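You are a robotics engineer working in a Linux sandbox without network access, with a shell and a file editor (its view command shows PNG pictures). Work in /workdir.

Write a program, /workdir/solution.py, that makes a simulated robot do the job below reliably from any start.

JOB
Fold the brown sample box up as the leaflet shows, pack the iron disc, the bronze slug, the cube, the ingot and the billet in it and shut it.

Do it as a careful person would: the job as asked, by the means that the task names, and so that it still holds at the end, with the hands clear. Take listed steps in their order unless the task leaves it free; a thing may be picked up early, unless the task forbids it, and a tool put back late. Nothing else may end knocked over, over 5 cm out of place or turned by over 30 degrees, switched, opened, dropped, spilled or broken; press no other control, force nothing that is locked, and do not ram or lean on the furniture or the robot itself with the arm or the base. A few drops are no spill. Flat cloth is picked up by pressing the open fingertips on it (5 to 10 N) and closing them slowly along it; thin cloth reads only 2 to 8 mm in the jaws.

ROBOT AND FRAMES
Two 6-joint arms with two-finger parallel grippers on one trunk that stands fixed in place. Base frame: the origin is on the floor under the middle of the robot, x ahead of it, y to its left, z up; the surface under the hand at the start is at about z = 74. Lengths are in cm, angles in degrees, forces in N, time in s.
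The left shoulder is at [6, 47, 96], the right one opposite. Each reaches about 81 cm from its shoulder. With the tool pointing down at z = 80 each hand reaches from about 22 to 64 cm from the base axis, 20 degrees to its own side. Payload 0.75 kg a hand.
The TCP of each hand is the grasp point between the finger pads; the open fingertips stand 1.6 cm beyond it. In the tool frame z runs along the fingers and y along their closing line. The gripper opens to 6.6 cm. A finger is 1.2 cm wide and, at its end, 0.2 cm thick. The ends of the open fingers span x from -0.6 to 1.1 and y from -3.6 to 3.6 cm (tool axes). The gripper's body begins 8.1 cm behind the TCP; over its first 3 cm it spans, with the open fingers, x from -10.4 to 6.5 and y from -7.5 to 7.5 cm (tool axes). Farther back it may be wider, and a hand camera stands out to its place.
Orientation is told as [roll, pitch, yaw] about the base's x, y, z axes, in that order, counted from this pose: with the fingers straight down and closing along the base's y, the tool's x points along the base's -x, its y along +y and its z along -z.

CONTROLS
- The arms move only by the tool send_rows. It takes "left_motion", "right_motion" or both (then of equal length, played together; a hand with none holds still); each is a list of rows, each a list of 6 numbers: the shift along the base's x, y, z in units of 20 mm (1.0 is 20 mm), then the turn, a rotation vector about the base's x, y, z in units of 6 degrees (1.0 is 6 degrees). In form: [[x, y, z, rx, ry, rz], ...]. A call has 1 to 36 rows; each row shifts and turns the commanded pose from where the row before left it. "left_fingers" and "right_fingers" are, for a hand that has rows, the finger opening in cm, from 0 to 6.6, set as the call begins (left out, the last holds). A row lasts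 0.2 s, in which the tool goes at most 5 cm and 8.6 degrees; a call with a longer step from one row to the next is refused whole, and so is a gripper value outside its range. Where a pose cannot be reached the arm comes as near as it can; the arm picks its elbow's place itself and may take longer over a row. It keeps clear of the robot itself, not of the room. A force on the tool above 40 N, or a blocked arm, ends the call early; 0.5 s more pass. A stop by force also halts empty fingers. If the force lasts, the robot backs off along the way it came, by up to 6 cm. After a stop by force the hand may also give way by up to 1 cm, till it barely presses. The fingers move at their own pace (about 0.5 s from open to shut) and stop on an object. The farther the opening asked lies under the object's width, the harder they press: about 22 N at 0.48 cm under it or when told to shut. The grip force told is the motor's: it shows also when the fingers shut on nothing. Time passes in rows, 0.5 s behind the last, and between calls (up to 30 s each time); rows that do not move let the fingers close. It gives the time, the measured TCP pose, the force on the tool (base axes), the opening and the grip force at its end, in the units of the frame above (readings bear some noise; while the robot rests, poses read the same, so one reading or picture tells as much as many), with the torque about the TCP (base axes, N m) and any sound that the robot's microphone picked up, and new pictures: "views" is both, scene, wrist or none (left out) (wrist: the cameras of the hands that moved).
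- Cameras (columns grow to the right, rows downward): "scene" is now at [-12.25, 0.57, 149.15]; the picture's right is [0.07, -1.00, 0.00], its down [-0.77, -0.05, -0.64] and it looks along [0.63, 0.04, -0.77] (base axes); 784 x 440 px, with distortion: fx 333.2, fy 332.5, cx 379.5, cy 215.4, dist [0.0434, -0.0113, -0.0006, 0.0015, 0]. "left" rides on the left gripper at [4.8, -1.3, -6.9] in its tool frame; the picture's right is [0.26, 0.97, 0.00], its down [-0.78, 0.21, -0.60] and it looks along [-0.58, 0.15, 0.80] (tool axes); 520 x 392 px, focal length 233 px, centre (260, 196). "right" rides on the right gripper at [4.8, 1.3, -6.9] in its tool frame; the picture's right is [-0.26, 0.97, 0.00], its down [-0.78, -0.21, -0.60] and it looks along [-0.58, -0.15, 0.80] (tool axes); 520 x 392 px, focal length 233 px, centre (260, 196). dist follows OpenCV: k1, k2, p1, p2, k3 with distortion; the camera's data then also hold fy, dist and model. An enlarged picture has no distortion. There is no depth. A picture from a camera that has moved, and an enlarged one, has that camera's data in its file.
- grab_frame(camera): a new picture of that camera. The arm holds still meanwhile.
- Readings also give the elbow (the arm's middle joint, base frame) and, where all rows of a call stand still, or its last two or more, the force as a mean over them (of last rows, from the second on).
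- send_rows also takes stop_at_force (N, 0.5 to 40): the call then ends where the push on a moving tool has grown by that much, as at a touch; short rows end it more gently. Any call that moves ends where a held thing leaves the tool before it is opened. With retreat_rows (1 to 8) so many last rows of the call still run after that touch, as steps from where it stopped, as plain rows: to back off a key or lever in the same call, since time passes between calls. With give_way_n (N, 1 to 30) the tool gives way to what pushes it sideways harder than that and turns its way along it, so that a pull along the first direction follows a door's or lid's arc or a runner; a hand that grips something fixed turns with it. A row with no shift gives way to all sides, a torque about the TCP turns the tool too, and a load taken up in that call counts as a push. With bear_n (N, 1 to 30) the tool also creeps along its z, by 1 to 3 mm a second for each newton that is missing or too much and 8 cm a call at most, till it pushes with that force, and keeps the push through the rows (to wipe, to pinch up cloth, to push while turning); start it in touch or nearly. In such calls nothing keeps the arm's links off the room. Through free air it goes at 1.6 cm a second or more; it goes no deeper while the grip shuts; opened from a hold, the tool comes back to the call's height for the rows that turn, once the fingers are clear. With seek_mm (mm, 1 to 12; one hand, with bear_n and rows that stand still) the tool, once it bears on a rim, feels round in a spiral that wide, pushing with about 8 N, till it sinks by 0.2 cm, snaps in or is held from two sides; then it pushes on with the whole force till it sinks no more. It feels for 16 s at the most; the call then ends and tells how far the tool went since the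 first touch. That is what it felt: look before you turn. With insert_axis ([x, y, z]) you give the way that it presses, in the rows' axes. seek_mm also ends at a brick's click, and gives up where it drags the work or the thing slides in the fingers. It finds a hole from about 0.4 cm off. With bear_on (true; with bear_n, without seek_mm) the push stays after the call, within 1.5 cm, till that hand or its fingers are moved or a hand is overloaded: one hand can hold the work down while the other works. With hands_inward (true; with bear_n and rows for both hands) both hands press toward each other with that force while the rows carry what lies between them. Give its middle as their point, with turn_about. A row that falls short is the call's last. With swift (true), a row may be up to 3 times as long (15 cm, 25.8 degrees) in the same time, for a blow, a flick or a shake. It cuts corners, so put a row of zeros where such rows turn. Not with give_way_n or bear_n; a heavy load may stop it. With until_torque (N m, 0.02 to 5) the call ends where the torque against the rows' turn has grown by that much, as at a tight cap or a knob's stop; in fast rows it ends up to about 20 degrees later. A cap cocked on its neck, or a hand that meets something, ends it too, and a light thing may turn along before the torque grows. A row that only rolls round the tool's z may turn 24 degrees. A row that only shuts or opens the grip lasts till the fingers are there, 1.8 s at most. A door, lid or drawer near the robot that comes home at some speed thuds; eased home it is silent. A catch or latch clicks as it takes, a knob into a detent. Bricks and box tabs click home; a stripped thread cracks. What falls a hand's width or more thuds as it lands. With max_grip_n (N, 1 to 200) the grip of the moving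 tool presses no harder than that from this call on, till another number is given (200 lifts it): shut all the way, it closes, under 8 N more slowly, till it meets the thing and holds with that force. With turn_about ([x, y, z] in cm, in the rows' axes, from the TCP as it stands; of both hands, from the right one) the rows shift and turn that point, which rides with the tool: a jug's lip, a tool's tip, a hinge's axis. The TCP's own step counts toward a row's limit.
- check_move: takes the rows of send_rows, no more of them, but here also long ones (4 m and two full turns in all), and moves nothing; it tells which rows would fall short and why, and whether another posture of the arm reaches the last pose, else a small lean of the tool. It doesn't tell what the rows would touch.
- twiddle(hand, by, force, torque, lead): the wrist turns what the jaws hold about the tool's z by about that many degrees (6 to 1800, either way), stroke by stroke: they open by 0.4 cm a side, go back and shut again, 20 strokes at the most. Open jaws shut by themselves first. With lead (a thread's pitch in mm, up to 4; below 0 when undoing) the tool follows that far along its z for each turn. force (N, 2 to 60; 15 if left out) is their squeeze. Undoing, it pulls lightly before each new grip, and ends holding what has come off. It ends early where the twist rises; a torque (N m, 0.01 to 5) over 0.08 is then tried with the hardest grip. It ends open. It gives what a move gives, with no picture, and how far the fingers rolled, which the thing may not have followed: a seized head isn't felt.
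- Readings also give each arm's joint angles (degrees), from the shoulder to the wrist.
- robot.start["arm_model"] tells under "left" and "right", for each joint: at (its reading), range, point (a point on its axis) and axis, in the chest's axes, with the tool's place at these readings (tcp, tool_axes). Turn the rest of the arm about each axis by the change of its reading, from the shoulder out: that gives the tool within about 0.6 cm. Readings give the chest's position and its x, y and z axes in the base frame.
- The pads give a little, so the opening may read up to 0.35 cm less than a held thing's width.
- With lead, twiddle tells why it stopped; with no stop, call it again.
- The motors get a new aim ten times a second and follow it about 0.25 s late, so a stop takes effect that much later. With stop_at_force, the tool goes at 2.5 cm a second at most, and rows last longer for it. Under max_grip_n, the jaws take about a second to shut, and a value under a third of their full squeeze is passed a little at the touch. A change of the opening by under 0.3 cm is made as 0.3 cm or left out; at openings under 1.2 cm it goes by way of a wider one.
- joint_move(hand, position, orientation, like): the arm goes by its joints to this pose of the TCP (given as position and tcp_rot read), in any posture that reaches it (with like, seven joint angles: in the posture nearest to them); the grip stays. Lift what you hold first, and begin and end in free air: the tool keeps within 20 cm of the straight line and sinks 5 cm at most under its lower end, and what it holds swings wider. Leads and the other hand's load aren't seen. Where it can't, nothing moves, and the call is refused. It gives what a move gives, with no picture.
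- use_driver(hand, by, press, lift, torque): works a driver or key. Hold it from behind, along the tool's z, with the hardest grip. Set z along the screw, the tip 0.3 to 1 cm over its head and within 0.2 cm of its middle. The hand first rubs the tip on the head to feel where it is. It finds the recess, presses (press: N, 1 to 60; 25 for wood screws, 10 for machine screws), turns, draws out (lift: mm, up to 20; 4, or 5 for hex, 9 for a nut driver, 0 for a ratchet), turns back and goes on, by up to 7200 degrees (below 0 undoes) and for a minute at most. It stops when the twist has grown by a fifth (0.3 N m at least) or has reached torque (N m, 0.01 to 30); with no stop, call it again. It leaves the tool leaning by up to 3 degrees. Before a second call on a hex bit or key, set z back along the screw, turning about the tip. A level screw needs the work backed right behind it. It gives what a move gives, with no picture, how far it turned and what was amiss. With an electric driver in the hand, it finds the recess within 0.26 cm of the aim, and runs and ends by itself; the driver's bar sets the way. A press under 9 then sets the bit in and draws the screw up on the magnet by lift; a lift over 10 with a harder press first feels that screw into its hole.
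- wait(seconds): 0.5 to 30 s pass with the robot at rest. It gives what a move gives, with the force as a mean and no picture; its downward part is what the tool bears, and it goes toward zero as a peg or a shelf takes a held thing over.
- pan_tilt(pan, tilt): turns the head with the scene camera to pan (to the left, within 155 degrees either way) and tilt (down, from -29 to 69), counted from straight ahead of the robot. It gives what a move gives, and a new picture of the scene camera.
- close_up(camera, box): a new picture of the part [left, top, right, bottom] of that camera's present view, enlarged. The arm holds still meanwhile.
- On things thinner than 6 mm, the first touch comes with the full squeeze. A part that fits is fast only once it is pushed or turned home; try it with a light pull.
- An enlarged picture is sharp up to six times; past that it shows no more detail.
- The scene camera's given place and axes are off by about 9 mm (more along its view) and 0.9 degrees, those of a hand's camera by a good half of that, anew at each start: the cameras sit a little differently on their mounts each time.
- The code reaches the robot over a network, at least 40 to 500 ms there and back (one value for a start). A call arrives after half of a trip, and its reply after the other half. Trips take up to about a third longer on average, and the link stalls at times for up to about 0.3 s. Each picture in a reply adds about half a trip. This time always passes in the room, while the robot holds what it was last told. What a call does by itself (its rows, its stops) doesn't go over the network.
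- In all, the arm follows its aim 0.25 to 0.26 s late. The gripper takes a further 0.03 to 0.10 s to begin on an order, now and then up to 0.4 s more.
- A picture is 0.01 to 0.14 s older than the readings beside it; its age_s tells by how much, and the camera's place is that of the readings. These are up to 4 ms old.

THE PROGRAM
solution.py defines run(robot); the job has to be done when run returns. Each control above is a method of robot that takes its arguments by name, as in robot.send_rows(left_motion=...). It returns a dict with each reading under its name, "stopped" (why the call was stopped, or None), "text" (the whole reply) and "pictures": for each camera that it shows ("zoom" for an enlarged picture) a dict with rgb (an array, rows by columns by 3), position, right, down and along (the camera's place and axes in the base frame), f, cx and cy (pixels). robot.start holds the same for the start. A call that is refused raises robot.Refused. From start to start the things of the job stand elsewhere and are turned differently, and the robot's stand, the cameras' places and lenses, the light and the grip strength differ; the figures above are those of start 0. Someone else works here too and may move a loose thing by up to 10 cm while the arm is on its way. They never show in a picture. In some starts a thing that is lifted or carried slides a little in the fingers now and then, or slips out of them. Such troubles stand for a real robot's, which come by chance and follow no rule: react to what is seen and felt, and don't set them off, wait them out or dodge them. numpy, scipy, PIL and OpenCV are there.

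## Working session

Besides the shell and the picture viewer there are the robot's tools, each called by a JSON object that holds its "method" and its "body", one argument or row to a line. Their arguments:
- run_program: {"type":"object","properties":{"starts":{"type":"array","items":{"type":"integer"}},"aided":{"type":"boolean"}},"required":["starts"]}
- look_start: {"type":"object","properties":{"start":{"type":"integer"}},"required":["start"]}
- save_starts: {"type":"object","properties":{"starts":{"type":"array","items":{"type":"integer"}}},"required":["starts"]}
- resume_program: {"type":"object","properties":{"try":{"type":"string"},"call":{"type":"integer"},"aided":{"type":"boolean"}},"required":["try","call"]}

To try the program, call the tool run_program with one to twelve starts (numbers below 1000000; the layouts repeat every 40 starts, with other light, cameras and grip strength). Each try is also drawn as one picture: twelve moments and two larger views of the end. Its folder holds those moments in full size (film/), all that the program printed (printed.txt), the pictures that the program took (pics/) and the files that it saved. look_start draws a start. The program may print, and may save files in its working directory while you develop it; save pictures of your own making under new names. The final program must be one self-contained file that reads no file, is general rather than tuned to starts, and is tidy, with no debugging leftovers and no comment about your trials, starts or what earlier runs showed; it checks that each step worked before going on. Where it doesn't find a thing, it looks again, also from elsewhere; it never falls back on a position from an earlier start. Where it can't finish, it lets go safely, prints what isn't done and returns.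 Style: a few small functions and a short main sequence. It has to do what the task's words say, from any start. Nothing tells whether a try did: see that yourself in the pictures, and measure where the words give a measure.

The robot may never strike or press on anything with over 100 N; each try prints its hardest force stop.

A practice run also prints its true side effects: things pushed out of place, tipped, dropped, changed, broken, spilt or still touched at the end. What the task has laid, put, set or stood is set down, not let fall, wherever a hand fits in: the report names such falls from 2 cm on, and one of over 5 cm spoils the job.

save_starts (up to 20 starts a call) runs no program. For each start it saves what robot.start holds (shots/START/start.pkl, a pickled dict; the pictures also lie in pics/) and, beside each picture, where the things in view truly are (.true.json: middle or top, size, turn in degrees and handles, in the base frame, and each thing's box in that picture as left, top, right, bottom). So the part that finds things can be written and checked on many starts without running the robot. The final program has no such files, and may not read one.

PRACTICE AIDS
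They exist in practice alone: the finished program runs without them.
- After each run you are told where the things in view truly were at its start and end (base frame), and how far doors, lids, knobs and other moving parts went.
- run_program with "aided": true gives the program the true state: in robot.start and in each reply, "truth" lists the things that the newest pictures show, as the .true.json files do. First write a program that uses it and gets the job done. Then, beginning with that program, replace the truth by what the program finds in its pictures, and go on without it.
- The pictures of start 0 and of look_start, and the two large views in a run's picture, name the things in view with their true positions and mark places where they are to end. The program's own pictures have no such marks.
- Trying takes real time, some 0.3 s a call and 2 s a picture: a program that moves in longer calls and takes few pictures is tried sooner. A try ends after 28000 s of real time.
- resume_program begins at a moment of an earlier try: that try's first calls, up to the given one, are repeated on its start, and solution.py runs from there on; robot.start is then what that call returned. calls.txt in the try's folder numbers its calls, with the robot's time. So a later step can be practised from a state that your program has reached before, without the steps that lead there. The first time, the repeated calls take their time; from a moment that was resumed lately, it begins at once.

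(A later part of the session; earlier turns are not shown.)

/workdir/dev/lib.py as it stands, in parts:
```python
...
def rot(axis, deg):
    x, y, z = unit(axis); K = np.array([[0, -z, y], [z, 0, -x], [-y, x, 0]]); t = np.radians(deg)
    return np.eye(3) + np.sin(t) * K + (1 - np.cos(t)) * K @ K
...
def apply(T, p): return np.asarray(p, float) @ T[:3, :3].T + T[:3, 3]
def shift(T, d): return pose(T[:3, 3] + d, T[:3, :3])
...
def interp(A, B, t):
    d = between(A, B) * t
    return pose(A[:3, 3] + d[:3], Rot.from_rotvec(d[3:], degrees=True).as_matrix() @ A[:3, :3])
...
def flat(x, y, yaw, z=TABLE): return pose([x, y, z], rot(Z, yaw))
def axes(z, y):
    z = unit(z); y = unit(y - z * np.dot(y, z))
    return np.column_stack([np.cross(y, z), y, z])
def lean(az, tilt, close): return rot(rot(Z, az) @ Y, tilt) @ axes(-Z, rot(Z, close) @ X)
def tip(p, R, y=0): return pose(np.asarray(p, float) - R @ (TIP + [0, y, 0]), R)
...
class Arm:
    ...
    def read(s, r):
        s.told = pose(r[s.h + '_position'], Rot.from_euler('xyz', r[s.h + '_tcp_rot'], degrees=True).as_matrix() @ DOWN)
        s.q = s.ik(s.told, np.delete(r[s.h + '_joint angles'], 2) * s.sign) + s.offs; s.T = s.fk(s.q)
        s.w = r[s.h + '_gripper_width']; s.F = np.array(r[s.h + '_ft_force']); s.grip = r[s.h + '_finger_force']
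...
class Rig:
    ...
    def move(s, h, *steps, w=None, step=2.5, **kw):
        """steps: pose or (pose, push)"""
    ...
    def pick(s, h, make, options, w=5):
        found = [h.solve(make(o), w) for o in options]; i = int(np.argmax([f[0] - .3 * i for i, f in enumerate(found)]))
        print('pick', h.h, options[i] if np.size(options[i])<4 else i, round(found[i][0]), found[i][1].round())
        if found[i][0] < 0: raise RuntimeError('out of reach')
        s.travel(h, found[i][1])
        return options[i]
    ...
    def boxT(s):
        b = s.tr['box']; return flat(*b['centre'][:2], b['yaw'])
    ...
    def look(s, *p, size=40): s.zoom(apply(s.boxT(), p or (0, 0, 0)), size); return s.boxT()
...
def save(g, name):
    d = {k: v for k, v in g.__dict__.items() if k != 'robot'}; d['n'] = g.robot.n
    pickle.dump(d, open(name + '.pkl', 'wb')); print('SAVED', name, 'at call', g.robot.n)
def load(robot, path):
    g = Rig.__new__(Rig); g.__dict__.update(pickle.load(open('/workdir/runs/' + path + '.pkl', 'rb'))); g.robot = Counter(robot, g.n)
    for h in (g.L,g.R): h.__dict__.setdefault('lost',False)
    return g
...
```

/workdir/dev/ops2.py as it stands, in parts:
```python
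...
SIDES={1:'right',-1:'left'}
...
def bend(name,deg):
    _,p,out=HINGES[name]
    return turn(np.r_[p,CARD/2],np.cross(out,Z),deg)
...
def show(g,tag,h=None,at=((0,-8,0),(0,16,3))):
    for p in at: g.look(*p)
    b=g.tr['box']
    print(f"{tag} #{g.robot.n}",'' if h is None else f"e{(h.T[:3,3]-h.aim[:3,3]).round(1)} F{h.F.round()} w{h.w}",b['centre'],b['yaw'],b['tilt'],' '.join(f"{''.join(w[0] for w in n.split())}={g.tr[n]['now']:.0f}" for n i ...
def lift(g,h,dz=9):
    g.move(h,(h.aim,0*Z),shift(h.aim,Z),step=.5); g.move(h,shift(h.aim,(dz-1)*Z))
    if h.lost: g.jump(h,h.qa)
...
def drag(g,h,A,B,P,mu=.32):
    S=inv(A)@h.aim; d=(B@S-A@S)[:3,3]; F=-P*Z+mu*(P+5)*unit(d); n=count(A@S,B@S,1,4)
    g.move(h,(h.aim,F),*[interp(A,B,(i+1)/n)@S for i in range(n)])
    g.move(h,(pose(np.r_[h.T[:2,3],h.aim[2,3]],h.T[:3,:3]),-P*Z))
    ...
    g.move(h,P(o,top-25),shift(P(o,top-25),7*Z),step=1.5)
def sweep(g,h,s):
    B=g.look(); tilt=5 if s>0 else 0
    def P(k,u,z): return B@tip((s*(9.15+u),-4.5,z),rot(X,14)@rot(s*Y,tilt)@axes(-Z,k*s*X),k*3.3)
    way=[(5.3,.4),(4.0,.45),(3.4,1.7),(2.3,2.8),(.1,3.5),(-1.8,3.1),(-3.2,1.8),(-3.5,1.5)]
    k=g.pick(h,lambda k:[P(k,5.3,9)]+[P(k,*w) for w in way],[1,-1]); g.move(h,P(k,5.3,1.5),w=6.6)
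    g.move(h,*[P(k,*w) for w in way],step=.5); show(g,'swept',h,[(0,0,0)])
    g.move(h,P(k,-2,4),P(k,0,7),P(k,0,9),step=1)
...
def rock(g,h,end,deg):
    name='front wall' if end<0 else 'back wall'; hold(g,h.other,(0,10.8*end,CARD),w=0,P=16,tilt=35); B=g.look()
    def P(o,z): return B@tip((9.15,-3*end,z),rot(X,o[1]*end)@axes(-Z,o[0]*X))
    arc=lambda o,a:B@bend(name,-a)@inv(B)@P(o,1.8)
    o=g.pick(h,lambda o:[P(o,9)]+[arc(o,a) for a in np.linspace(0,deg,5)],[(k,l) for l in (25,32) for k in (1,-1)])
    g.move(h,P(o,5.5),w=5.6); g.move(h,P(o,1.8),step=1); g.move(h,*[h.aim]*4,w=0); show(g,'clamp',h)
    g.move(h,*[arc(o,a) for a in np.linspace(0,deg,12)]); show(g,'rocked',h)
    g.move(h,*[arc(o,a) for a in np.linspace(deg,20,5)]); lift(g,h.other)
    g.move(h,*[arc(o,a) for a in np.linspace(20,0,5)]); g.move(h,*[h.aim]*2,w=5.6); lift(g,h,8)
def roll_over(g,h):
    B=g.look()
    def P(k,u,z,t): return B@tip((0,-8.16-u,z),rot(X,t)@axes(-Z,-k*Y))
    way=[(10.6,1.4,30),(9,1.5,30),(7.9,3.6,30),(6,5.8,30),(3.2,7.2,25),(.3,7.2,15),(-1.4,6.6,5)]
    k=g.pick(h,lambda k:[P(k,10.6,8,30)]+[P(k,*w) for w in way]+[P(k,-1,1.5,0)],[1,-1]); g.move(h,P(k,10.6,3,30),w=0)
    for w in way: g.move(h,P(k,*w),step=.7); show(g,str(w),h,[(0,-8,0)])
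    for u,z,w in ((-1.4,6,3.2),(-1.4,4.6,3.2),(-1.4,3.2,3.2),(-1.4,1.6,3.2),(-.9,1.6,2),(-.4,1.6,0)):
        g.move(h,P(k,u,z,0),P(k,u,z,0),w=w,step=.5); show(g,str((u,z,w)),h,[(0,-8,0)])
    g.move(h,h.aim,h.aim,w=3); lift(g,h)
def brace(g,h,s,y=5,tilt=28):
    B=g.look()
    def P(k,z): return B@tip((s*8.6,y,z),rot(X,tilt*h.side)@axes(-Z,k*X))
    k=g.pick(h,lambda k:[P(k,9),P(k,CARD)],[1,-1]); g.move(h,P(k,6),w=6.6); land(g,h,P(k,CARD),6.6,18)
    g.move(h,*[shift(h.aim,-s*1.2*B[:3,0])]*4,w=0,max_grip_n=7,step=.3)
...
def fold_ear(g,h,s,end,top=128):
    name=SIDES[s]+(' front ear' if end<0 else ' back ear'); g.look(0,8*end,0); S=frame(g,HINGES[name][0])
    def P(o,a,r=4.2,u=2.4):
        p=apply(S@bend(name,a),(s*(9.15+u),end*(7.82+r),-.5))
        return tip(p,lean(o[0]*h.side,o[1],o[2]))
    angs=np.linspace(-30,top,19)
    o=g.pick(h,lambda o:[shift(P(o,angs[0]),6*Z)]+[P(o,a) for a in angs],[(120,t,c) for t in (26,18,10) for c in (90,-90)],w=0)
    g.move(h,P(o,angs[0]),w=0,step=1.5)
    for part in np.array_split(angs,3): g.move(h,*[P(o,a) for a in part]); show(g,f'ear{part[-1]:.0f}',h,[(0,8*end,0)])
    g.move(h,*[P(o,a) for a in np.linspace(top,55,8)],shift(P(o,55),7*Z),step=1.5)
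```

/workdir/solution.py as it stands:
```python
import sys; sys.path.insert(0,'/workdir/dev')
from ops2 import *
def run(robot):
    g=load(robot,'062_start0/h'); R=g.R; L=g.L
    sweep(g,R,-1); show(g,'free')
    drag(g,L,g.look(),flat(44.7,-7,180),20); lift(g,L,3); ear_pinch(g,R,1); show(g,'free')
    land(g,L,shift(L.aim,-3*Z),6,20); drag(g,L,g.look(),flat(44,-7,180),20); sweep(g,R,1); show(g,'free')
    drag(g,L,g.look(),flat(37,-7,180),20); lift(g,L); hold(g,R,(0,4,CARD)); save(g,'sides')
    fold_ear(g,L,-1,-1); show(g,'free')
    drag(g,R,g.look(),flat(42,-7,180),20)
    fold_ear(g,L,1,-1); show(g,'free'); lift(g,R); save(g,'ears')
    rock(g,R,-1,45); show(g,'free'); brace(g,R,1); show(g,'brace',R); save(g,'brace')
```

{"method": "resume_program", "body": {
  "try": "062_start0",
  "call": 55,
  "aided": true
}}

```text
start 0: the program ran to its end; ended at 243 s after 115 calls; force stops 0; side effects: samples tray was pushed out of place; sample box is still touched; sample box right side is still touched; picture: runs/063_start0/film.png
truly, at the start (base frame, cm): brown sample box middle [40.3, -19.9, 74.1], turned -179.0 degrees; iron disc middle [47.8, 10.4, 75.9], turned -101.0 degrees; brown sample box inside top [40.3, -20.1, 74.3], turned -179.0 degrees; bronze slug middle [43.4, 18.3, 75.9], turned -94.0 degrees; cube middle [39.4, 10.2, 76.0], turned -87.0 degrees; ingot middle [35.0, 18.1, 75.9], turned -80.0 degrees; billet middle [31.0, 10.0, 75.9], turned -73.0 degrees; round robin board middle [39.2, 14.2, 74.5], turned -89.0 degrees; brown sample box inner wall middle [40.1, -4.4, 74.1], turned to 0.0 degrees (shut 90.0, open 0.0); brown sample box right side middle [28.9, -20.1, 74.1], turned to 0.0 degrees (shut 90.0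, open 0.0); brown sample box right front ear middle [28.7, -9.4, 74.1], turned to -0.0 degrees (shut 90.0, open 0.0); brown sample box wall top middle [40.1, -6.9, 74.1], turned to -0.0 degrees (shut 90.0, open 0.0); brown sample box front wall middle [40.1, -9.5, 74.1], turned to -0.0 degrees (shut 90.0, open 0.0); brown sample box right back ear middle [29.0, -30.5, 74.1], turned to 0.0 degrees (shut 90.0, open 0.0); brown sample box back wall middle [40.4, -30.4, 74.1], turned to -0.0 degrees (shut 90.0, open 0.0); brown sample box left side middle [51.7, -19.8, 74.1], turned to 0.0 degrees (shut 90.0, open 0.0)
truly, at the end (base frame, cm): brown sample box middle [41.5, -6.7, 74.1], turned -179.0 degrees; iron disc middle [49.9, 23.7, 75.9], turned -97.0 degrees; brown sample box inside top [41.5, -6.9, 74.3], turned -179.0 degrees; bronze slug middle [45.0, 31.3, 75.9], turned -90.0 degrees; cube middle [41.6, 22.9, 76.0], turned -82.0 degrees; ingot middle [36.5, 31.4, 75.9], turned -76.0 degrees; billet middle [33.2, 22.1, 75.9], turned -68.0 degrees; brown sample box right back ear middle [32.2, -17.3, 76.4], turned to -5.3 degrees (shut 90.0, open 0.0); brown sample box right side middle [32.2, -7.0, 76.4], turned to 86.8 degrees (shut 90.0, open 0.0); brown sample box back wall middle [41.7, -17.2, 74.2], turned to 0.0 degrees (shut 90.0, open 0.0); brown sample box wall top middle [41.2, 6.1, 75.3], turned to 1.2 degrees (shut 90.0, open 0.0); brown sample box inner wall middle [41.1, 8.6, 76.0], turned to -0.0 degrees (shut 90.0, open 0.0); brown sample box front wall middle [41.2, 3.6, 74.7], turned to 13.9 degrees (shut 90.0, open 0.0); brown sample box left front ear middle [49.0, 2.6, 77.2], turned to 61.4 degrees (shut 90.0, open 0.0); brown sample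 box right front ear middle [34.6, 2.0, 76.5], turned to 67.8 degrees (shut 90.0, open 0.0); brown sample box right lid wing middle [31.5, -27.6, 74.2], turned to 0.1 degrees (shut 90.0, open 0.0)
truly, parts that move: brown sample box inner wall turns from 90 (shut) to 0 (open) degrees: 0 at the start, 0 to 0 on the way, -0 at the end; brown sample box right side turns from 90 (shut) to 0 (open) degrees: 0 at the start, 0 to 143.6 on the way, 86.8 at the end; brown sample box right front ear turns from 90 (shut) to 0 (open) degrees: -0 at the start, -17.8 to 131.9 on the way, 67.8 at the end; brown sample box wall top turns from 90 (shut) to 0 (open) degrees: -0 at the start, -0 to 1.5 on the way, 1.2 at the end; brown sample box front wall turns from 90 (shut) to 0 (open) degrees: -0 at the start, -0 to 43.2 on the way, 13.9 at the end; brown sample box right back ear turns from 90 (shut) to 0 (open) degrees: 0 at the start, -17.7 to 0.1 on the way, -5.3 at the end; brown sample box back wall turns from 90 (shut) to 0 (open) degrees: -0 at the start, -1.5 to 2.1 on the way, 0 at the end; brown sample box left side turns from 90 (shut) to 0 (open) degrees: 0 at the start, 0 to 139.6 on the way, 66 at the end
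pick right 1 20 [ 34.  41.  71.  13.  62. 116.]
swept #60 e[ 0.4 -0.   0.8] F[ 7.  0. 13.] w6.61 [37.3, -8.2, 74.1] -179.0 0 ls=140 lfe=-9 lbe=-9
free #65  [37.3, -8.2, 74.1] -179.0 0 ls=72
pick right 1 0 [ 54.  18. 112.  -9.  46. -29.]
seat 4.03 -0.0
grip 3.84 21.8
top #79 e[-0.  -0.2  0. ] F[-6. -5. 10.] w3.84 [44.3, -7.0, 74.2] 180.0 0 rs=43 rbe=-2 ls=72
free #86  [44.7, -6.8, 74.2] 179.0 0 rs=19 ls=72
pick right 1 13 [ 51.  19. 108.   8.  39. -44.]
swept #96 e[-0.5  0.1  0.3] F[-16.  -9.  17.] w6.61 [44.3, -6.8, 74.1] -179.0 0 rs=144 rfe=-18 rbe=-18 ls=72
free #101  [44.3, -6.8, 74.1] -179.0 0 rs=75 rfe=-8 rbe=-8 ls=72
pick right (90, 90) 20 [ 39.  25. 102.  30.  41. 108.]
SAVED sides at call 110
pick left (120, 26, 90) 20 [-40.  44.  69. -13.  42. -32.]
ear23 #115 e[ 0.   0.1 -0.3] F[ 7. -4. -2.] w0.0 [38.7, -6.8, 74.1] -178.0 0 rs=74 rfe=-8 rbe=-8 ls=81 lfe=27
ear75 #117 e[-0.   0.1 -0.1] F[-4.  4.  1.] w0.0 [38.7, -6.8, 74.1] -178.0 0 rs=74 rfe=-8 rbe=-8 ls=79 lfe=70
ear128 #119 e[-0.1  0.1 -0.2] F[-4.  6.  2.] w0.0 [38.7, -6.8, 74.1] -178.0 0 rs=74 rfe=-8 rbe=-8 ls=70 lfe=121
free #122  [38.7, -6.8, 74.1] -178.0 0 rs=74 rfe=-8 rbe=-8 ls=68 lfe=62
pick left (120, 10, 90) 4 [-61.  29.  93.   0.  47. -62.]
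ear23 #130 e[-0.1 -0.1 -0.1] F[-4.  5.  1.] w0.0 [41.5, -7.1, 74.1] -180.0 0 rs=86 rfe=23 rbe=-8 ls=68 lfe=62
ear75 #132 e[-0.   0.2 -0.1] F[-4.  5.  1.] w0.0 [41.5, -7.1, 74.1] -180.0 0 rs=85 rfe=69 rbe=-8 ls=68 lfe=62
ear128 #134 e[ 0.1  0.1 -0. ] F[-4.  6.  2.] w0.0 [41.5, -7.1, 74.1] -180.0 0 rs=84 rfe=132 rbe=-8 ls=68 lfe=62
free #137  [41.5, -7.1, 74.1] -180.0 0 rs=75 rfe=68 rbe=-8 ls=68 lfe=62
SAVED ears at call 139
pick left (90, -90) 20 [-41.  35.  88. -41.  41.  77.]
pick right (-1, 32) 15 [ 43.  19. 116.  49.  31.  94.]
clamp #150 e[-0.1 -0.  -0.2] F[-1. -3.  3.] w0.19 [41.5, -7.2, 74.2] 180.0 0 rs=89 rfe=68 rbe=-8 ls=68 lfe=62
rocked #153 e[-0.1 -0.4 -0.1] F[ -6. -12.   2.] w0.19 [41.4, -4.9, 79.7] 180.0 43 fw=43 rs=89 rfe=85 rbe=-8 ls=66 lfe=64
free #162  [41.6, -6.7, 74.2] -179.0 0 fw=14 rs=75 rfe=68 rbe=-8 ls=66 lfe=61
pick right 1 15 [ 43.  18. 114.  39.  34. -78.]
brace #170 e[-0.  -0.1  0.2] F[ 1.  2. 17.] w4.29 [41.5, -6.7, 74.1] -179.0 0 fw=14 rs=87 rfe=68 rbe=-5 ls=66 lfe=61
SAVED brace at call 170
```

```bash
cd /workdir
python3 - <<'E'
s=open('dev/ops2.py').read()
i=s.rindex('def sweep')
t=s[i:]
t=t.replace("step=.5); show(g,'swept'","step=.5); g.robot.wait(seconds=5); show(g,'swept'")
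t=t.replace("    for part in np.array_split(angs,3): g.move(h,*[P(o,a) for a in part]); show(g,f'ear{part[-1]:.0f}',h,[(0,8*end,0)])","    g.move(h,*[P(o,a) for a in angs]); g.robot.wait(seconds=5); show(g,'ear',h,[(0,8*end,0)])")
s=s[:i]+t
s=s.replace("np.linspace(0,deg,12)]); show(g,'rocked',h)","np.linspace(0,deg,12)]); g.robot.wait(seconds=4); show(g,'rocked',h)")
s+='''def roll_over(g,h):
    B=g.look()
    def P(k,u,z,t,w=0): return B@tip((0,-8.16-u,z),rot(X,t)@axes(-Z,-k*Y),-k*w/2)
    way=[(10.6,1.4,30),(9,1.5,30),(7.9,3.6,30),(6,5.8,30),(3.2,7.2,25),(2.2,7.3,20)]
    k=g.pick(h,lambda k:[P(k,10.6,8,30)]+[P(k,*w) for w in way]+[P(k,-2,1.2,0,4)],[1,-1]); g.move(h,P(k,10.6,3,30),w=0)
    g.move(h,*[P(k,*w) for w in way],step=.7); show(g,'up',h,[(0,-8,0)])
    for w in [(0,7.6,18),(-1.4,7.1,15),(-2.15,6.45,12),(-2.6,5.8,10),(-1.7,5.8,10),(-1.9,5.2,9),(-1.95,4.6,8),(-1.95,3.8,5),(-2,2.6,3),(-2.2,1.2,0)]:
        g.move(h,P(k,*w,4),w=4,step=.5); show(g,str(w),h,[(0,-8,0)])
        if h.T[2,3]-h.aim[2,3]>1.2: break
    else:
        for w in (2.5,0): g.move(h,*[P(k,-.34,1.2,0)]*4,w=w); show(g,'shut',h,[(0,-8,0)])
    g.move(h,h.aim,h.aim,w=4); lift(g,h)
'''
open('dev/ops2.py','w').write(s)
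E
echo "    roll_over(g,L); show(g,'free'); save(g,'rolled')" >> solution.py
```

```text
(no output)
```

{"method": "resume_program", "body": {
  "try": "062_start0",
  "call": 55,
  "aided": true
}}

```text
start 0: the program ran to its end; ended at 298 s after 146 calls; force stops 0; side effects: samples tray was pushed out of place; sample box is still touched; sample box right side is still touched; picture: runs/064_start0/film.png
truly, at the start (base frame, cm): brown sample box middle [40.3, -19.9, 74.1], turned -179.0 degrees; iron disc middle [47.8, 10.4, 75.9], turned -101.0 degrees; brown sample box inside top [40.3, -20.1, 74.3], turned -179.0 degrees; bronze slug middle [43.4, 18.3, 75.9], turned -94.0 degrees; cube middle [39.4, 10.2, 76.0], turned -87.0 degrees; ingot middle [35.0, 18.1, 75.9], turned -80.0 degrees; billet middle [31.0, 10.0, 75.9], turned -73.0 degrees; round robin board middle [39.2, 14.2, 74.5], turned -89.0 degrees; brown sample box inner wall middle [40.1, -4.4, 74.1], turned to 0.0 degrees (shut 90.0, open 0.0); brown sample box right side middle [28.9, -20.1, 74.1], turned to 0.0 degrees (shut 90.0, open 0.0); brown sample box right front ear middle [28.7, -9.4, 74.1], turned to -0.0 degrees (shut 90.0, open 0.0); brown sample box wall top middle [40.1, -6.9, 74.1], turned to -0.0 degrees (shut 90.0, open 0.0); brown sample box front wall middle [40.1, -9.5, 74.1], turned to -0.0 degrees (shut 90.0, open 0.0); brown sample box right back ear middle [29.0, -30.5, 74.1], turned to 0.0 degrees (shut 90.0, open 0.0); brown sample box back wall middle [40.4, -30.4, 74.1], turned to -0.0 degrees (shut 90.0, open 0.0); brown sample box left side middle [51.7, -19.8, 74.1], turned to 0.0 degrees (shut 90.0, open 0.0)
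truly, at the end (base frame, cm): brown sample box middle [42.0, -6.9, 74.1], turned -179.0 degrees; iron disc middle [49.9, 23.7, 75.9], turned -97.0 degrees; brown sample box inside top [42.1, -7.1, 74.3], turned -179.0 degrees; bronze slug middle [45.0, 31.3, 75.9], turned -90.0 degrees; cube middle [41.6, 22.9, 76.0], turned -82.0 degrees; ingot middle [36.5, 31.4, 75.9], turned -76.0 degrees; billet middle [33.2, 22.1, 75.9], turned -68.0 degrees; brown sample box right back ear middle [32.6, -17.4, 76.4], turned to -9.6 degrees (shut 90.0, open 0.0); brown sample box right side middle [32.8, -7.1, 76.4], turned to 88.3 degrees (shut 90.0, open 0.0); brown sample box back wall middle [42.2, -17.3, 74.2], turned to 0.0 degrees (shut 90.0, open 0.0); brown sample box left front ear middle [48.7, 1.9, 76.8], turned to 71.7 degrees (shut 90.0, open 0.0); brown sample box front wall middle [41.9, 3.5, 74.4], turned to 6.1 degrees (shut 90.0, open 0.0); brown sample box right front ear middle [35.0, 2.4, 76.5], turned to 54.7 degrees (shut 90.0, open 0.0); brown sample box wall top middle [41.8, 6.1, 74.7], turned to 5.1 degrees (shut 90.0, open 0.0); brown sample box inner wall middle [41.8, 8.6, 75.2], turned to 0.3 degrees (shut 90.0, open 0.0); brown sample box right lid wing middle [32.0, -27.7, 74.2], turned to 0.1 degrees (shut 90.0, open 0.0)
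truly, parts that move: brown sample box inner wall turns from 90 (shut) to 0 (open) degrees: 0 at the start, 0 to 0.4 on the way, 0.3 at the end; brown sample box right side turns from 90 (shut) to 0 (open) degrees: 0 at the start, 0 to 147 on the way, 88.3 at the end; brown sample box right front ear turns from 90 (shut) to 0 (open) degrees: -0 at the start, -29 to 94.2 on the way, 54.7 at the end; brown sample box wall top turns from 90 (shut) to 0 (open) degrees: -0 at the start, -0 to 16.9 on the way, 5.1 at the end; brown sample box front wall turns from 90 (shut) to 0 (open) degrees: -0 at the start, -0 to 22 on the way, 6.1 at the end; brown sample box right back ear turns from 90 (shut) to 0 (open) degrees: 0 at the start, -29 to 0.1 on the way, -9.6 at the end; brown sample box back wall turns from 90 (shut) to 0 (open) degrees: -0 at the start, -1.5 to 4 on the way, 0 at the end; brown sample box left side turns from 90 (shut) to 0 (open) degrees: 0 at the start, 0 to 146 on the way, 81.4 at the end
.  31.  93.]
clamp #146 e[-0.2 -0.1 -0.3] F[-4. -6.  6.] w0.27 [41.6, -7.6, 74.1] 179.0 0 rs=92 rfe=62 rbe=-12 ls=81 lfe=72 lbe=-10
rocked #150 e[-0.2 -0.6  0.5] F[-13. -21.   9.] w0.42 [41.8, -5.2, 80.4] 178.0 38 fw=22 wt=16 rs=80 rfe=60 rbe=-12 ls=81 lfe=72 lbe=-10
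free #159  [41.9, -7.1, 74.2] -179.0 0 fw=6 wt=5 rs=86 rfe=55 rbe=-12 ls=81 lfe=72 lbe=-10
pick right 1 15 [ 42.  18. 114.  39.  34. -79.]
brace #167 e[ 0.1 -0.1  0.2] F[-0. -0. 17.] w3.91 [42.0, -7.0, 74.1] -179.0 0 fw=6 wt=5 rs=88 rfe=55 rbe=-10 ls=81 lfe=72 lbe=-10
SAVED brace at call 167
pick left 1 7 [-34.  29.  99. -39.  40.  -7.]
up #172 e[-0.   0.1 -0.2] F[-4.  4.  1.] w0.0 [42.0, -7.0, 74.1] -179.0 0 fw=6 wt=5 rs=88 rfe=55 rbe=-10 ls=81 lfe=72 lbe=-10
(0, 7.6, 18) #174 e[-0.1  0.  -0.1] F[-5.  5. -1.] w3.99 [42.0, -7.0, 74.1] -179.0 0 fw=6 wt=5 rs=88 rfe=55 rbe=-10 ls=81 lfe=72 lbe=-10
(-1.4, 7.1, 15) #176 e[-0.1  0.1 -0.1] F[-4.  5. -0.] w3.99 [42.0, -7.0, 74.1] -179.0 0 fw=6 wt=5 rs=88 rfe=55 rbe=-10 ls=81 lfe=72 lbe=-10
(-2.15, 6.45, 12) #178 e[-0.1  0.1 -0.2] F[-5.  6.  1.] w3.99 [42.0, -6.9, 74.1] -179.0 0 fw=6 wt=5 rs=88 rfe=55 rbe=-10 ls=81 lfe=72 lbe=-10
(-2.6, 5.8, 10) #180 e[-0.   0.1 -0.2] F[-5.  6.  1.] w3.99 [42.0, -6.9, 74.1] -179.0 0 fw=6 wt=5 rs=88 rfe=55 rbe=-10 ls=81 lfe=72 lbe=-10
(-1.7, 5.8, 10) #182 e[ 0.   0.1 -0.4] F[ 6. -7. -2.] w3.99 [42.0, -6.9, 74.1] -179.0 0 fw=6 wt=5 rs=88 rfe=55 rbe=-10 ls=81 lfe=72 lbe=-10
(-1.9, 5.2, 9) #184 e[-0.1  0.1 -0.1] F[-5.  6.  1.] w3.99 [42.0, -6.9, 74.1] -179.0 0 fw=6 wt=5 rs=88 rfe=55 rbe=-10 ls=81 lfe=72 lbe=-10
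(-1.95, 4.6, 8) #186 e[-0.   0.1 -0.1] F[-6.  7.  0.] w3.99 [42.0, -6.9, 74.1] -179.0 0 fw=6 wt=5 rs=88 rfe=55 rbe=-10 ls=81 lfe=72 lbe=-10
(-1.95, 3.8, 5) #188 e[-0.1  0.1 -0.1] F[-4.  6.  1.] w3.99 [42.0, -6.9, 74.1] -179.0 0 fw=6 wt=5 rs=88 rfe=55 rbe=-10 ls=81 lfe=72 lbe=-10
(-2, 2.6, 3) #190 e[-0.   0.  -0.1] F[-5.  7.  0.] w3.99 [42.0, -6.9, 74.1] -179.0 0 fw=6 wt=5 rs=88 rfe=55 rbe=-10 ls=81 lfe=72 lbe=-10
(-2.2, 1.2, 0) #192 e[-0.1  0.1 -0.2] F[-6.  6.  1.] w3.99 [42.0, -6.9, 74.1] -179.0 0 fw=6 wt=5 rs=88 rfe=55 rbe=-10 ls=81 lfe=72 lbe=-10
shut #194 e[-0.   0.2 -0.1] F[-5.  7.  2.] w2.51 [42.0, -6.9, 74.1] -179.0 0 fw=6 wt=5 rs=88 rfe=55 rbe=-10 ls=81 lfe=72 lbe=-10
shut #196 e[-0.1  0.  -0.1] F[-6.  8.  0.] w0.0 [42.0, -6.9, 74.1] -179.0 0 fw=6 wt=5 rs=88 rfe=55 rbe=-10 ls=81 lfe=72 lbe=-10
free #201  [42.0, -6.9, 74.1] -179.0 0 fw=6 wt=5 rs=88 rfe=55 rbe=-10 ls=81 lfe=72 lbe=-10
SAVED rolled at call 201
```

```bash
cd /workdir; head -24 runs/064_start0/printed.txt | cut -c1-170
```

```text
pick right 1 20 [ 34.  41.  71.  13.  62. 116.]
swept #61 e[ 0.4 -0.   0.8] F[ 8.  0. 13.] w6.61 [37.3, -8.2, 74.1] -179.0 0 ls=146 lfe=-27 lbe=-27
free #66  [37.3, -8.2, 74.1] -179.0 0 ls=85 lfe=-11 lbe=-11
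pick right 1 0 [ 54.  18. 112.  -9.  46. -29.]
seat 4.03 0.02
grip 3.84 22.5
top #80 e[-0.  -0.2  0. ] F[-6. -4.  9.] w3.84 [44.2, -7.0, 74.1] 180.0 0 rs=43 rbe=-3 ls=84 lfe=-11 lbe=-11
free #87  [44.8, -6.9, 74.2] 179.0 0 rs=19 ls=84 lfe=-11 lbe=-11
pick right 1 12 [ 51.  19. 108.   7.  39. -42.]
swept #98 e[-0.4  0.2  0.4] F[-15.  -7.  16.] w6.61 [44.4, -6.8, 74.1] -179.0 0 rs=147 rfe=-29 rbe=-29 ls=84 lfe=-11 lbe=-11
free #103  [44.4, -6.8, 74.1] -179.0 0 rs=85 rfe=-12 rbe=-12 ls=84 lfe=-11 lbe=-11
pick right (90, 90) 20 [ 39.  25. 102.  30.  41. 108.]
SAVED sides at call 112
pick left (120, 26, 90) 19 [-41.  43.  71. -13.  42. -33.]
ear #118 e[-0.   0.1 -0.2] F[-4.  6.  1.] w0.0 [38.6, -7.0, 74.1] -177.0 0 rs=85 rfe=-12 rbe=-12 ls=83 lfe=125 lbe=-10
free #121  [38.6, -7.0, 74.1] -177.0 0 rs=85 rfe=-12 rbe=-12 ls=81 lfe=72 lbe=-10
pick left (120, 10, 90) 8 [-61.  29.  92.   0.  49. -61.]
ear #130 e[ 1.   1.7 -0.2] F[-10.  32.  13.] w0.0 [42.0, -7.8, 74.1] -180.0 0 rs=95 rfe=94 rbe=-12 ls=81 lfe=72 lbe=-10
free #133  [42.0, -7.8, 74.1] -180.0 0 rs=95 rfe=94 rbe=-12 ls=81 lfe=72 lbe=-10
SAVED ears at call 135
pick left (90, -90) 20 [-41.  35.  86. -41.  41.  76.]
pick right (-1, 32) 15 [ 43.  19. 117.  49.  31.  93.]
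clamp #146 e[-0.2 -0.1 -0.3] F[-4. -6.  6.] w0.27 [41.6, -7.6, 74.1] 179.0 0 rs=92 rfe=62 rbe=-12 ls=81 lfe=72 lbe=-10
rocked #150 e[-0.2 -0.6  0.5] F[-13. -21.   9.] w0.42 [41.8, -5.2, 80.4] 178.0 38 fw=22 wt=16 rs=80 rfe=60 rbe=-12 ls=81 lfe=72 lbe=-10
```

```bash
cd /workdir
cat >> dev/ops2.py <<'E'
def fold_ear(g,h,s,end,top=132):
    name=SIDES[s]+(' front ear' if end<0 else ' back ear'); g.look(0,8*end,0); S=g.boxT()@bend(SIDES[s]+' side',84)
    def P(o,a,r=4.2):
        p=apply(S@bend(name,a),(s*(9.15+np.interp(a,[0,90],[1.9,2.4])),end*(7.82+r),-.5))
        return tip(p,lean(o[0]*h.side,30,o[1]))
    angs=np.linspace(-35,top,19)
    o=g.pick(h,lambda o:[shift(P(o,angs[0]),6*Z)]+[P(o,a) for a in angs],[(a,c) for a in (105,90,75) for c in (90,-90)],w=0)
    g.move(h,P(o,angs[0]),w=0,step=1.5)
    for part in np.array_split(angs,4): g.move(h,*[P(o,a) for a in part]); show(g,f'ear{part[-1]:.0f}',h,[(0,8*end,0)])
    g.robot.wait(seconds=4)
    g.move(h,*[P(o,a) for a in np.linspace(top,55,8)],shift(P(o,55),7*Z),step=1.5)
E
cat > solution.py <<'E'
import sys; sys.path.insert(0,'/workdir/dev')
from ops2 import *
def run(robot):
    g=load(robot,'064_start0/sides'); R=g.R; L=g.L
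    fold_ear(g,L,-1,-1); show(g,'free')
    drag(g,R,g.look(),flat(42,-7,180),20)
    fold_ear(g,L,1,-1); show(g,'free'); lift(g,R); save(g,'ears')
    if g.tr['right side']['now']>90: return
    rock(g,R,-1,45); show(g,'free'); brace(g,R,1); show(g,'brace',R); save(g,'brace')
    if g.tr['front wall']['now']<12: return
    roll_over(g,L); show(g,'free'); save(g,'rolled')
E
```

```text
(no output)
```

{"method": "resume_program", "body": {
  "try": "064_start0",
  "call": 112,
  "aided": true
}}

```text
start 0: the program ran to its end; ended at 302 s after 95 calls; force stops 0; side effects: samples tray was pushed out of place; sample box is still touched; sample box right side is still touched; picture: runs/065_start0/film.png
truly, at the start (base frame, cm): brown sample box middle [40.3, -19.9, 74.1], turned -179.0 degrees; iron disc middle [47.8, 10.4, 75.9], turned -101.0 degrees; brown sample box inside top [40.3, -20.1, 74.3], turned -179.0 degrees; bronze slug middle [43.4, 18.3, 75.9], turned -94.0 degrees; cube middle [39.4, 10.2, 76.0], turned -87.0 degrees; ingot middle [35.0, 18.1, 75.9], turned -80.0 degrees; billet middle [31.0, 10.0, 75.9], turned -73.0 degrees; round robin board middle [39.2, 14.2, 74.5], turned -89.0 degrees; brown sample box inner wall middle [40.1, -4.4, 74.1], turned to 0.0 degrees (shut 90.0, open 0.0); brown sample box right side middle [28.9, -20.1, 74.1], turned to 0.0 degrees (shut 90.0, open 0.0); brown sample box right front ear middle [28.7, -9.4, 74.1], turned to -0.0 degrees (shut 90.0, open 0.0); brown sample box wall top middle [40.1, -6.9, 74.1], turned to -0.0 degrees (shut 90.0, open 0.0); brown sample box front wall middle [40.1, -9.5, 74.1], turned to -0.0 degrees (shut 90.0, open 0.0); brown sample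 box right back ear middle [29.0, -30.5, 74.1], turned to 0.0 degrees (shut 90.0, open 0.0); brown sample box back wall middle [40.4, -30.4, 74.1], turned to -0.0 degrees (shut 90.0, open 0.0); brown sample box left side middle [51.7, -19.8, 74.1], turned to 0.0 degrees (shut 90.0, open 0.0)
truly, at the end (base frame, cm): brown sample box middle [41.6, -6.8, 74.1], turned -179.0 degrees; iron disc middle [49.9, 23.7, 75.9], turned -97.0 degrees; brown sample box inside top [41.6, -7.0, 74.3], turned -179.0 degrees; bronze slug middle [45.0, 31.3, 75.9], turned -90.0 degrees; cube middle [41.6, 22.9, 76.0], turned -82.0 degrees; ingot middle [36.5, 31.4, 75.9], turned -76.0 degrees; billet middle [33.2, 22.1, 75.9], turned -68.0 degrees; brown sample box right back ear middle [32.3, -17.4, 76.4], turned to -9.2 degrees (shut 90.0, open 0.0); brown sample box right side middle [32.4, -7.0, 76.4], turned to 90.2 degrees (shut 90.0, open 0.0); brown sample box inner wall middle [41.3, 3.4, 80.5], turned to 1.3 degrees (shut 90.0, open 0.0); brown sample box back wall middle [41.8, -17.2, 74.2], turned to 0.0 degrees (shut 90.0, open 0.0); brown sample box wall top middle [41.3, 4.1, 78.0], turned to 53.2 degrees (shut 90.0, open 0.0); brown sample box front wall middle [41.3, 2.8, 75.9], turned to 51.2 degrees (shut 90.0, open 0.0); brown sample box left front ear middle [47.9, 1.5, 76.7], turned to 82.9 degrees (shut 90.0, open 0.0); brown sample box right front ear middle [35.1, 1.0, 76.4], turned to 87.4 degrees (shut 90.0, open 0.0); brown sample box right lid wing middle [31.7, -27.7, 74.2], turned to 0.1 degrees (shut 90.0, open 0.0)
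truly, parts that move: brown sample box inner wall turns from 90 (shut) to 0 (open) degrees: 0 at the start, 0 to 14 on the way, 1.3 at the end; brown sample box right side turns from 90 (shut) to 0 (open) degrees: 0 at the start, 0 to 147 on the way, 90.2 at the end; brown sample box right front ear turns from 90 (shut) to 0 (open) degrees: -0 at the start, -29 to 127.4 on the way, 87.4 at the end; brown sample box wall top turns from 90 (shut) to 0 (open) degrees: -0 at the start, -0 to 97.9 on the way, 53.2 at the end; brown sample box front wall turns from 90 (shut) to 0 (open) degrees: -0 at the start, -0 to 90.7 on the way, 51.2 at the end; brown sample box right back ear turns from 90 (shut) to 0 (open) degrees: 0 at the start, -29 to 0.1 on the way, -9.2 at the end; brown sample box back wall turns from 90 (shut) to 0 (open) degrees: -0 at the start, -1.4 to 2.2 on the way, 0 at the end; brown sample box left side turns from 90 (shut) to 0 (open) degrees: 0 at the start, 0 to 146 on the way, 89.7 at the end
=88 rbe=-12 ls=80 lfe=74 lbe=-10
ear132 #141 e[ 0.1  0.1 -0.1] F[-3.  6.  2.] w0.0 [41.5, -7.1, 74.1] -180.0 0 rs=82 rfe=127 rbe=-12 ls=80 lfe=74 lbe=-10
free #145  [41.5, -7.1, 74.1] -180.0 0 rs=81 rfe=73 rbe=-12 ls=80 lfe=74 lbe=-10
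SAVED ears at call 147
pick left (90, -90) 20 [-41.  35.  88. -41.  41.  77.]
pick right (-1, 32) 14 [ 44.  19. 117.  49.  31.  94.]
clamp #158 e[-0.1  0.  -0.1] F[-2. -1.  2.] w0.19 [41.5, -7.2, 74.2] 180.0 0 rs=89 rfe=73 rbe=-12 ls=80 lfe=74 lbe=-10
rocked #162 e[-0.1 -0.4 -0. ] F[ -6. -11.   2.] w0.19 [41.4, -5.0, 79.7] 180.0 43 fw=43 rs=89 rfe=86 rbe=-12 ls=79 lfe=75 lbe=-10
free #171  [41.5, -6.7, 74.2] -178.0 0 fw=16 rs=86 rfe=73 rbe=-12 ls=79 lfe=74 lbe=-10
pick right 1 15 [ 43.  18. 114.  39.  35. -79.]
brace #179 e[-0.  -0.2  0.2] F[-0.  1. 17.] w4.07 [41.5, -6.8, 74.1] -178.0 0 fw=16 rs=88 rfe=73 rbe=-10 ls=79 lfe=74 lbe=-10
SAVED brace at call 179
pick left 1 9 [-35.  28. 102. -40.  39.  -8.]
up #184 e[0.3 0.2 0.2] F[-4.  6.  4.] w0.0 [41.5, -6.8, 74.1] -179.0 0 fw=68 wt=10 iw=9 rs=89 rfe=88 rbe=-9 ls=79 lfe=83 lbe=-10
(0, 7.6, 18) #186 e[ 0.2  0.3 -0.1] F[-4.  6.  0.] w3.95 [41.5, -6.8, 74.1] -179.0 0 fw=85 wt=7 iw=6 rs=89 rfe=89 rbe=-9 ls=79 lfe=88 lbe=-10
(-1.4, 7.1, 15) #188 e[0.2 0.3 0.1] F[-6. 10.  3.] w3.91 [41.5, -6.8, 74.1] -179.0 0 fw=91 wt=15 iw=11 rs=90 rfe=90 rbe=-9 ls=76 lfe=93 lbe=-10
(-2.15, 6.45, 12) #190 e[0.2 0.3 0.3] F[-6. 10.  4.] w3.91 [41.5, -6.8, 74.1] -179.0 0 fw=91 wt=32 iw=12 rs=90 rfe=90 rbe=-9 ls=77 lfe=96 lbe=-10
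(-2.6, 5.8, 10) #192 e[0.2 0.2 0.3] F[-6.  9.  4.] w3.95 [41.6, -6.8, 74.1] -179.0 0 fw=91 wt=47 iw=12 rs=90 rfe=90 rbe=-9 ls=79 lfe=99 lbe=-10
(-1.7, 5.8, 10) #194 e[ 0.2 -0.   0.5] F[ 5. -5.  2.] w3.99 [41.6, -6.8, 74.1] -179.0 0 fw=90 wt=40 iw=8 rs=90 rfe=90 rbe=-9 ls=79 lfe=96 lbe=-10
(-1.9, 5.2, 9) #196 e[ 0.3 -0.1  0.8] F[-5.  8.  7.] w3.99 [41.6, -6.8, 74.1] -179.0 0 fw=91 wt=47 iw=10 rs=90 rfe=90 rbe=-9 ls=80 lfe=98 lbe=-10
(-1.95, 4.6, 8) #198 e[ 0.3 -0.3  1. ] F[-4.  7.  8.] w4.03 [41.6, -6.8, 74.1] -179.0 0 fw=91 wt=57 iw=12 rs=90 rfe=90 rbe=-9 ls=82 lfe=98 lbe=-10
(-1.95, 3.8, 5) #200 e[ 0.3 -0.3  0.9] F[-4.  4.  6.] w4.03 [41.6, -6.8, 74.1] -179.0 0 fw=88 wt=81 iw=11 rs=90 rfe=90 rbe=-9 ls=87 lfe=94 lbe=-10
(-2, 2.6, 3) #202 e[ 0.3 -0.3  1.2] F[-4.  7. 10.] w3.99 [41.6, -6.8, 74.1] -179.0 0 fw=88 wt=98 iw=14 rs=90 rfe=90 rbe=-9 ls=90 lfe=91 lbe=-10
free #207  [41.6, -6.8, 74.1] -179.0 0 fw=51 wt=53 rs=90 rfe=87 rbe=-9 ls=90 lfe=83 lbe=-10
SAVED rolled at call 207
```

```bash
cd /workdir; head -20 runs/065_start0/printed.txt | cut -c1-150
```

```text
pick left (105, -90) 19 [-38.  44.  71. 154. -43. -22.]
ear2 #117 e[ 0.   0.1 -0.2] F[ 7. -4. -2.] w0.0 [38.6, -7.0, 74.1] -177.0 0 rs=85 rfe=-12 rbe=-12 ls=86 lfe=15 lbe=-10
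ear48 #119 e[ 0.1  0.1 -0.3] F[ 6. -3. -3.] w0.0 [38.6, -7.0, 74.1] -177.0 0 rs=85 rfe=-12 rbe=-12 ls=90 lfe=47 lbe=-10
ear95 #121 e[-0.   0.1 -0.1] F[-4.  4.  1.] w0.0 [38.6, -7.0, 74.1] -177.0 0 rs=85 rfe=-12 rbe=-12 ls=84 lfe=88 lbe=-10
ear132 #123 e[-0.1  0.  -0.2] F[-4.  6.  2.] w0.0 [38.6, -7.0, 74.1] -177.0 0 rs=85 rfe=-12 rbe=-12 ls=80 lfe=128 lbe=-10
free #127  [38.6, -7.0, 74.1] -177.0 0 rs=85 rfe=-12 rbe=-12 ls=80 lfe=74 lbe=-10
pick left (75, 90) 16 [-51.  28. 103. -41.  38. -21.]
ear2 #135 e[-0.  -0.1 -0.1] F[-4.  3.  2.] w0.0 [41.5, -7.1, 74.1] -180.0 0 rs=88 rfe=14 rbe=-12 ls=80 lfe=74 lbe=-10
ear48 #137 e[-0.1  0.  -0. ] F[-4.  4.  2.] w0.0 [41.5, -7.1, 74.1] -180.0 0 rs=91 rfe=47 rbe=-12 ls=80 lfe=74 lbe=-10
ear95 #139 e[-0.1  0.1 -0.1] F[-4.  4.  2.] w0.0 [41.5, -7.1, 74.1] -180.0 0 rs=88 rfe=88 rbe=-12 ls=80 lfe=74 lbe=-10
ear132 #141 e[ 0.1  0.1 -0.1] F[-3.  6.  2.] w0.0 [41.5, -7.1, 74.1] -180.0 0 rs=82 rfe=127 rbe=-12 ls=80 lfe=74 lbe=-10
free #145  [41.5, -7.1, 74.1] -180.0 0 rs=81 rfe=73 rbe=-12 ls=80 lfe=74 lbe=-10
SAVED ears at call 147
pick left (90, -90) 20 [-41.  35.  88. -41.  41.  77.]
pick right (-1, 32) 14 [ 44.  19. 117.  49.  31.  94.]
clamp #158 e[-0.1  0.  -0.1] F[-2. -1.  2.] w0.19 [41.5, -7.2, 74.2] 180.0 0 rs=89 rfe=73 rbe=-12 ls=80 lfe=74 lbe=-10
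rocked #162 e[-0.1 -0.4 -0. ] F[ -6. -11.   2.] w0.19 [41.4, -5.0, 79.7] 180.0 43 fw=43 rs=89 rfe=86 rbe=-12 ls=79 lfe=75 lbe=-10
free #171  [41.5, -6.7, 74.2] -178.0 0 fw=16 rs=86 rfe=73 rbe=-12 ls=79 lfe=74 lbe=-10
pick right 1 15 [ 43.  18. 114.  39.  35. -79.]
brace #179 e[-0.  -0.2  0.2] F[-0.  1. 17.] w4.07 [41.5, -6.8, 74.1] -178.0 0 fw=16 rs=88 rfe=73 rbe=-10 ls=79 lfe=74 lbe=-10
```

```bash
cd /workdir
cat >> dev/ops2.py <<'E'
def roll_over(g,h):
    B=g.look()
    def P(k,u,z,t,w=0): return B@tip((0,-8.16-u,z),rot(X,t)@axes(-Z,-k*Y),-k*w/2)
    way=[(10.6,1.4,30),(9,1.5,30),(7.9,3.6,30),(6,5.8,30),(3.2,7.2,25),(2.2,7.3,20)]
    k=g.pick(h,lambda k:[P(k,10.6,8,30)]+[P(k,*w) for w in way]+[P(k,-2.8,1.2,0,5)],[1,-1]); g.move(h,P(k,10.6,3,30),w=0)
    g.move(h,*[P(k,*w) for w in way],step=.7); show(g,'up',h,[(0,-8,0)])
    for w in [(0,7.8,18),(-1.6,7.3,15),(-2.6,6.3,12),(-3.0,4.8,8),(-2.9,3.4,5),(-2.8,2.2,3),(-2.8,1.2,0)]:
        g.move(h,(P(k,*w,5),-3*Z*(w[1]<7)),w=5,step=.5); show(g,str(w),h,[(0,-8,0)])
    for w in (3.5,2.2,0): g.move(h,*[P(k,-.34,1.2,0)]*4,w=w); show(g,'shut',h,[(0,-8,0)]); print(g.r['text'][:200] if 'click' in g.r['text'] else '')
    g.move(h,h.aim,h.aim,w=4); lift(g,h)
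E
cat > solution.py <<'E'
import sys; sys.path.insert(0,'/workdir/dev')
from ops2 import *
def run(robot):
    g=load(robot,'065_start0/brace'); R=g.R; L=g.L
    roll_over(g,L); show(g,'free'); save(g,'rolled')
E
```

```text
(no output)
```

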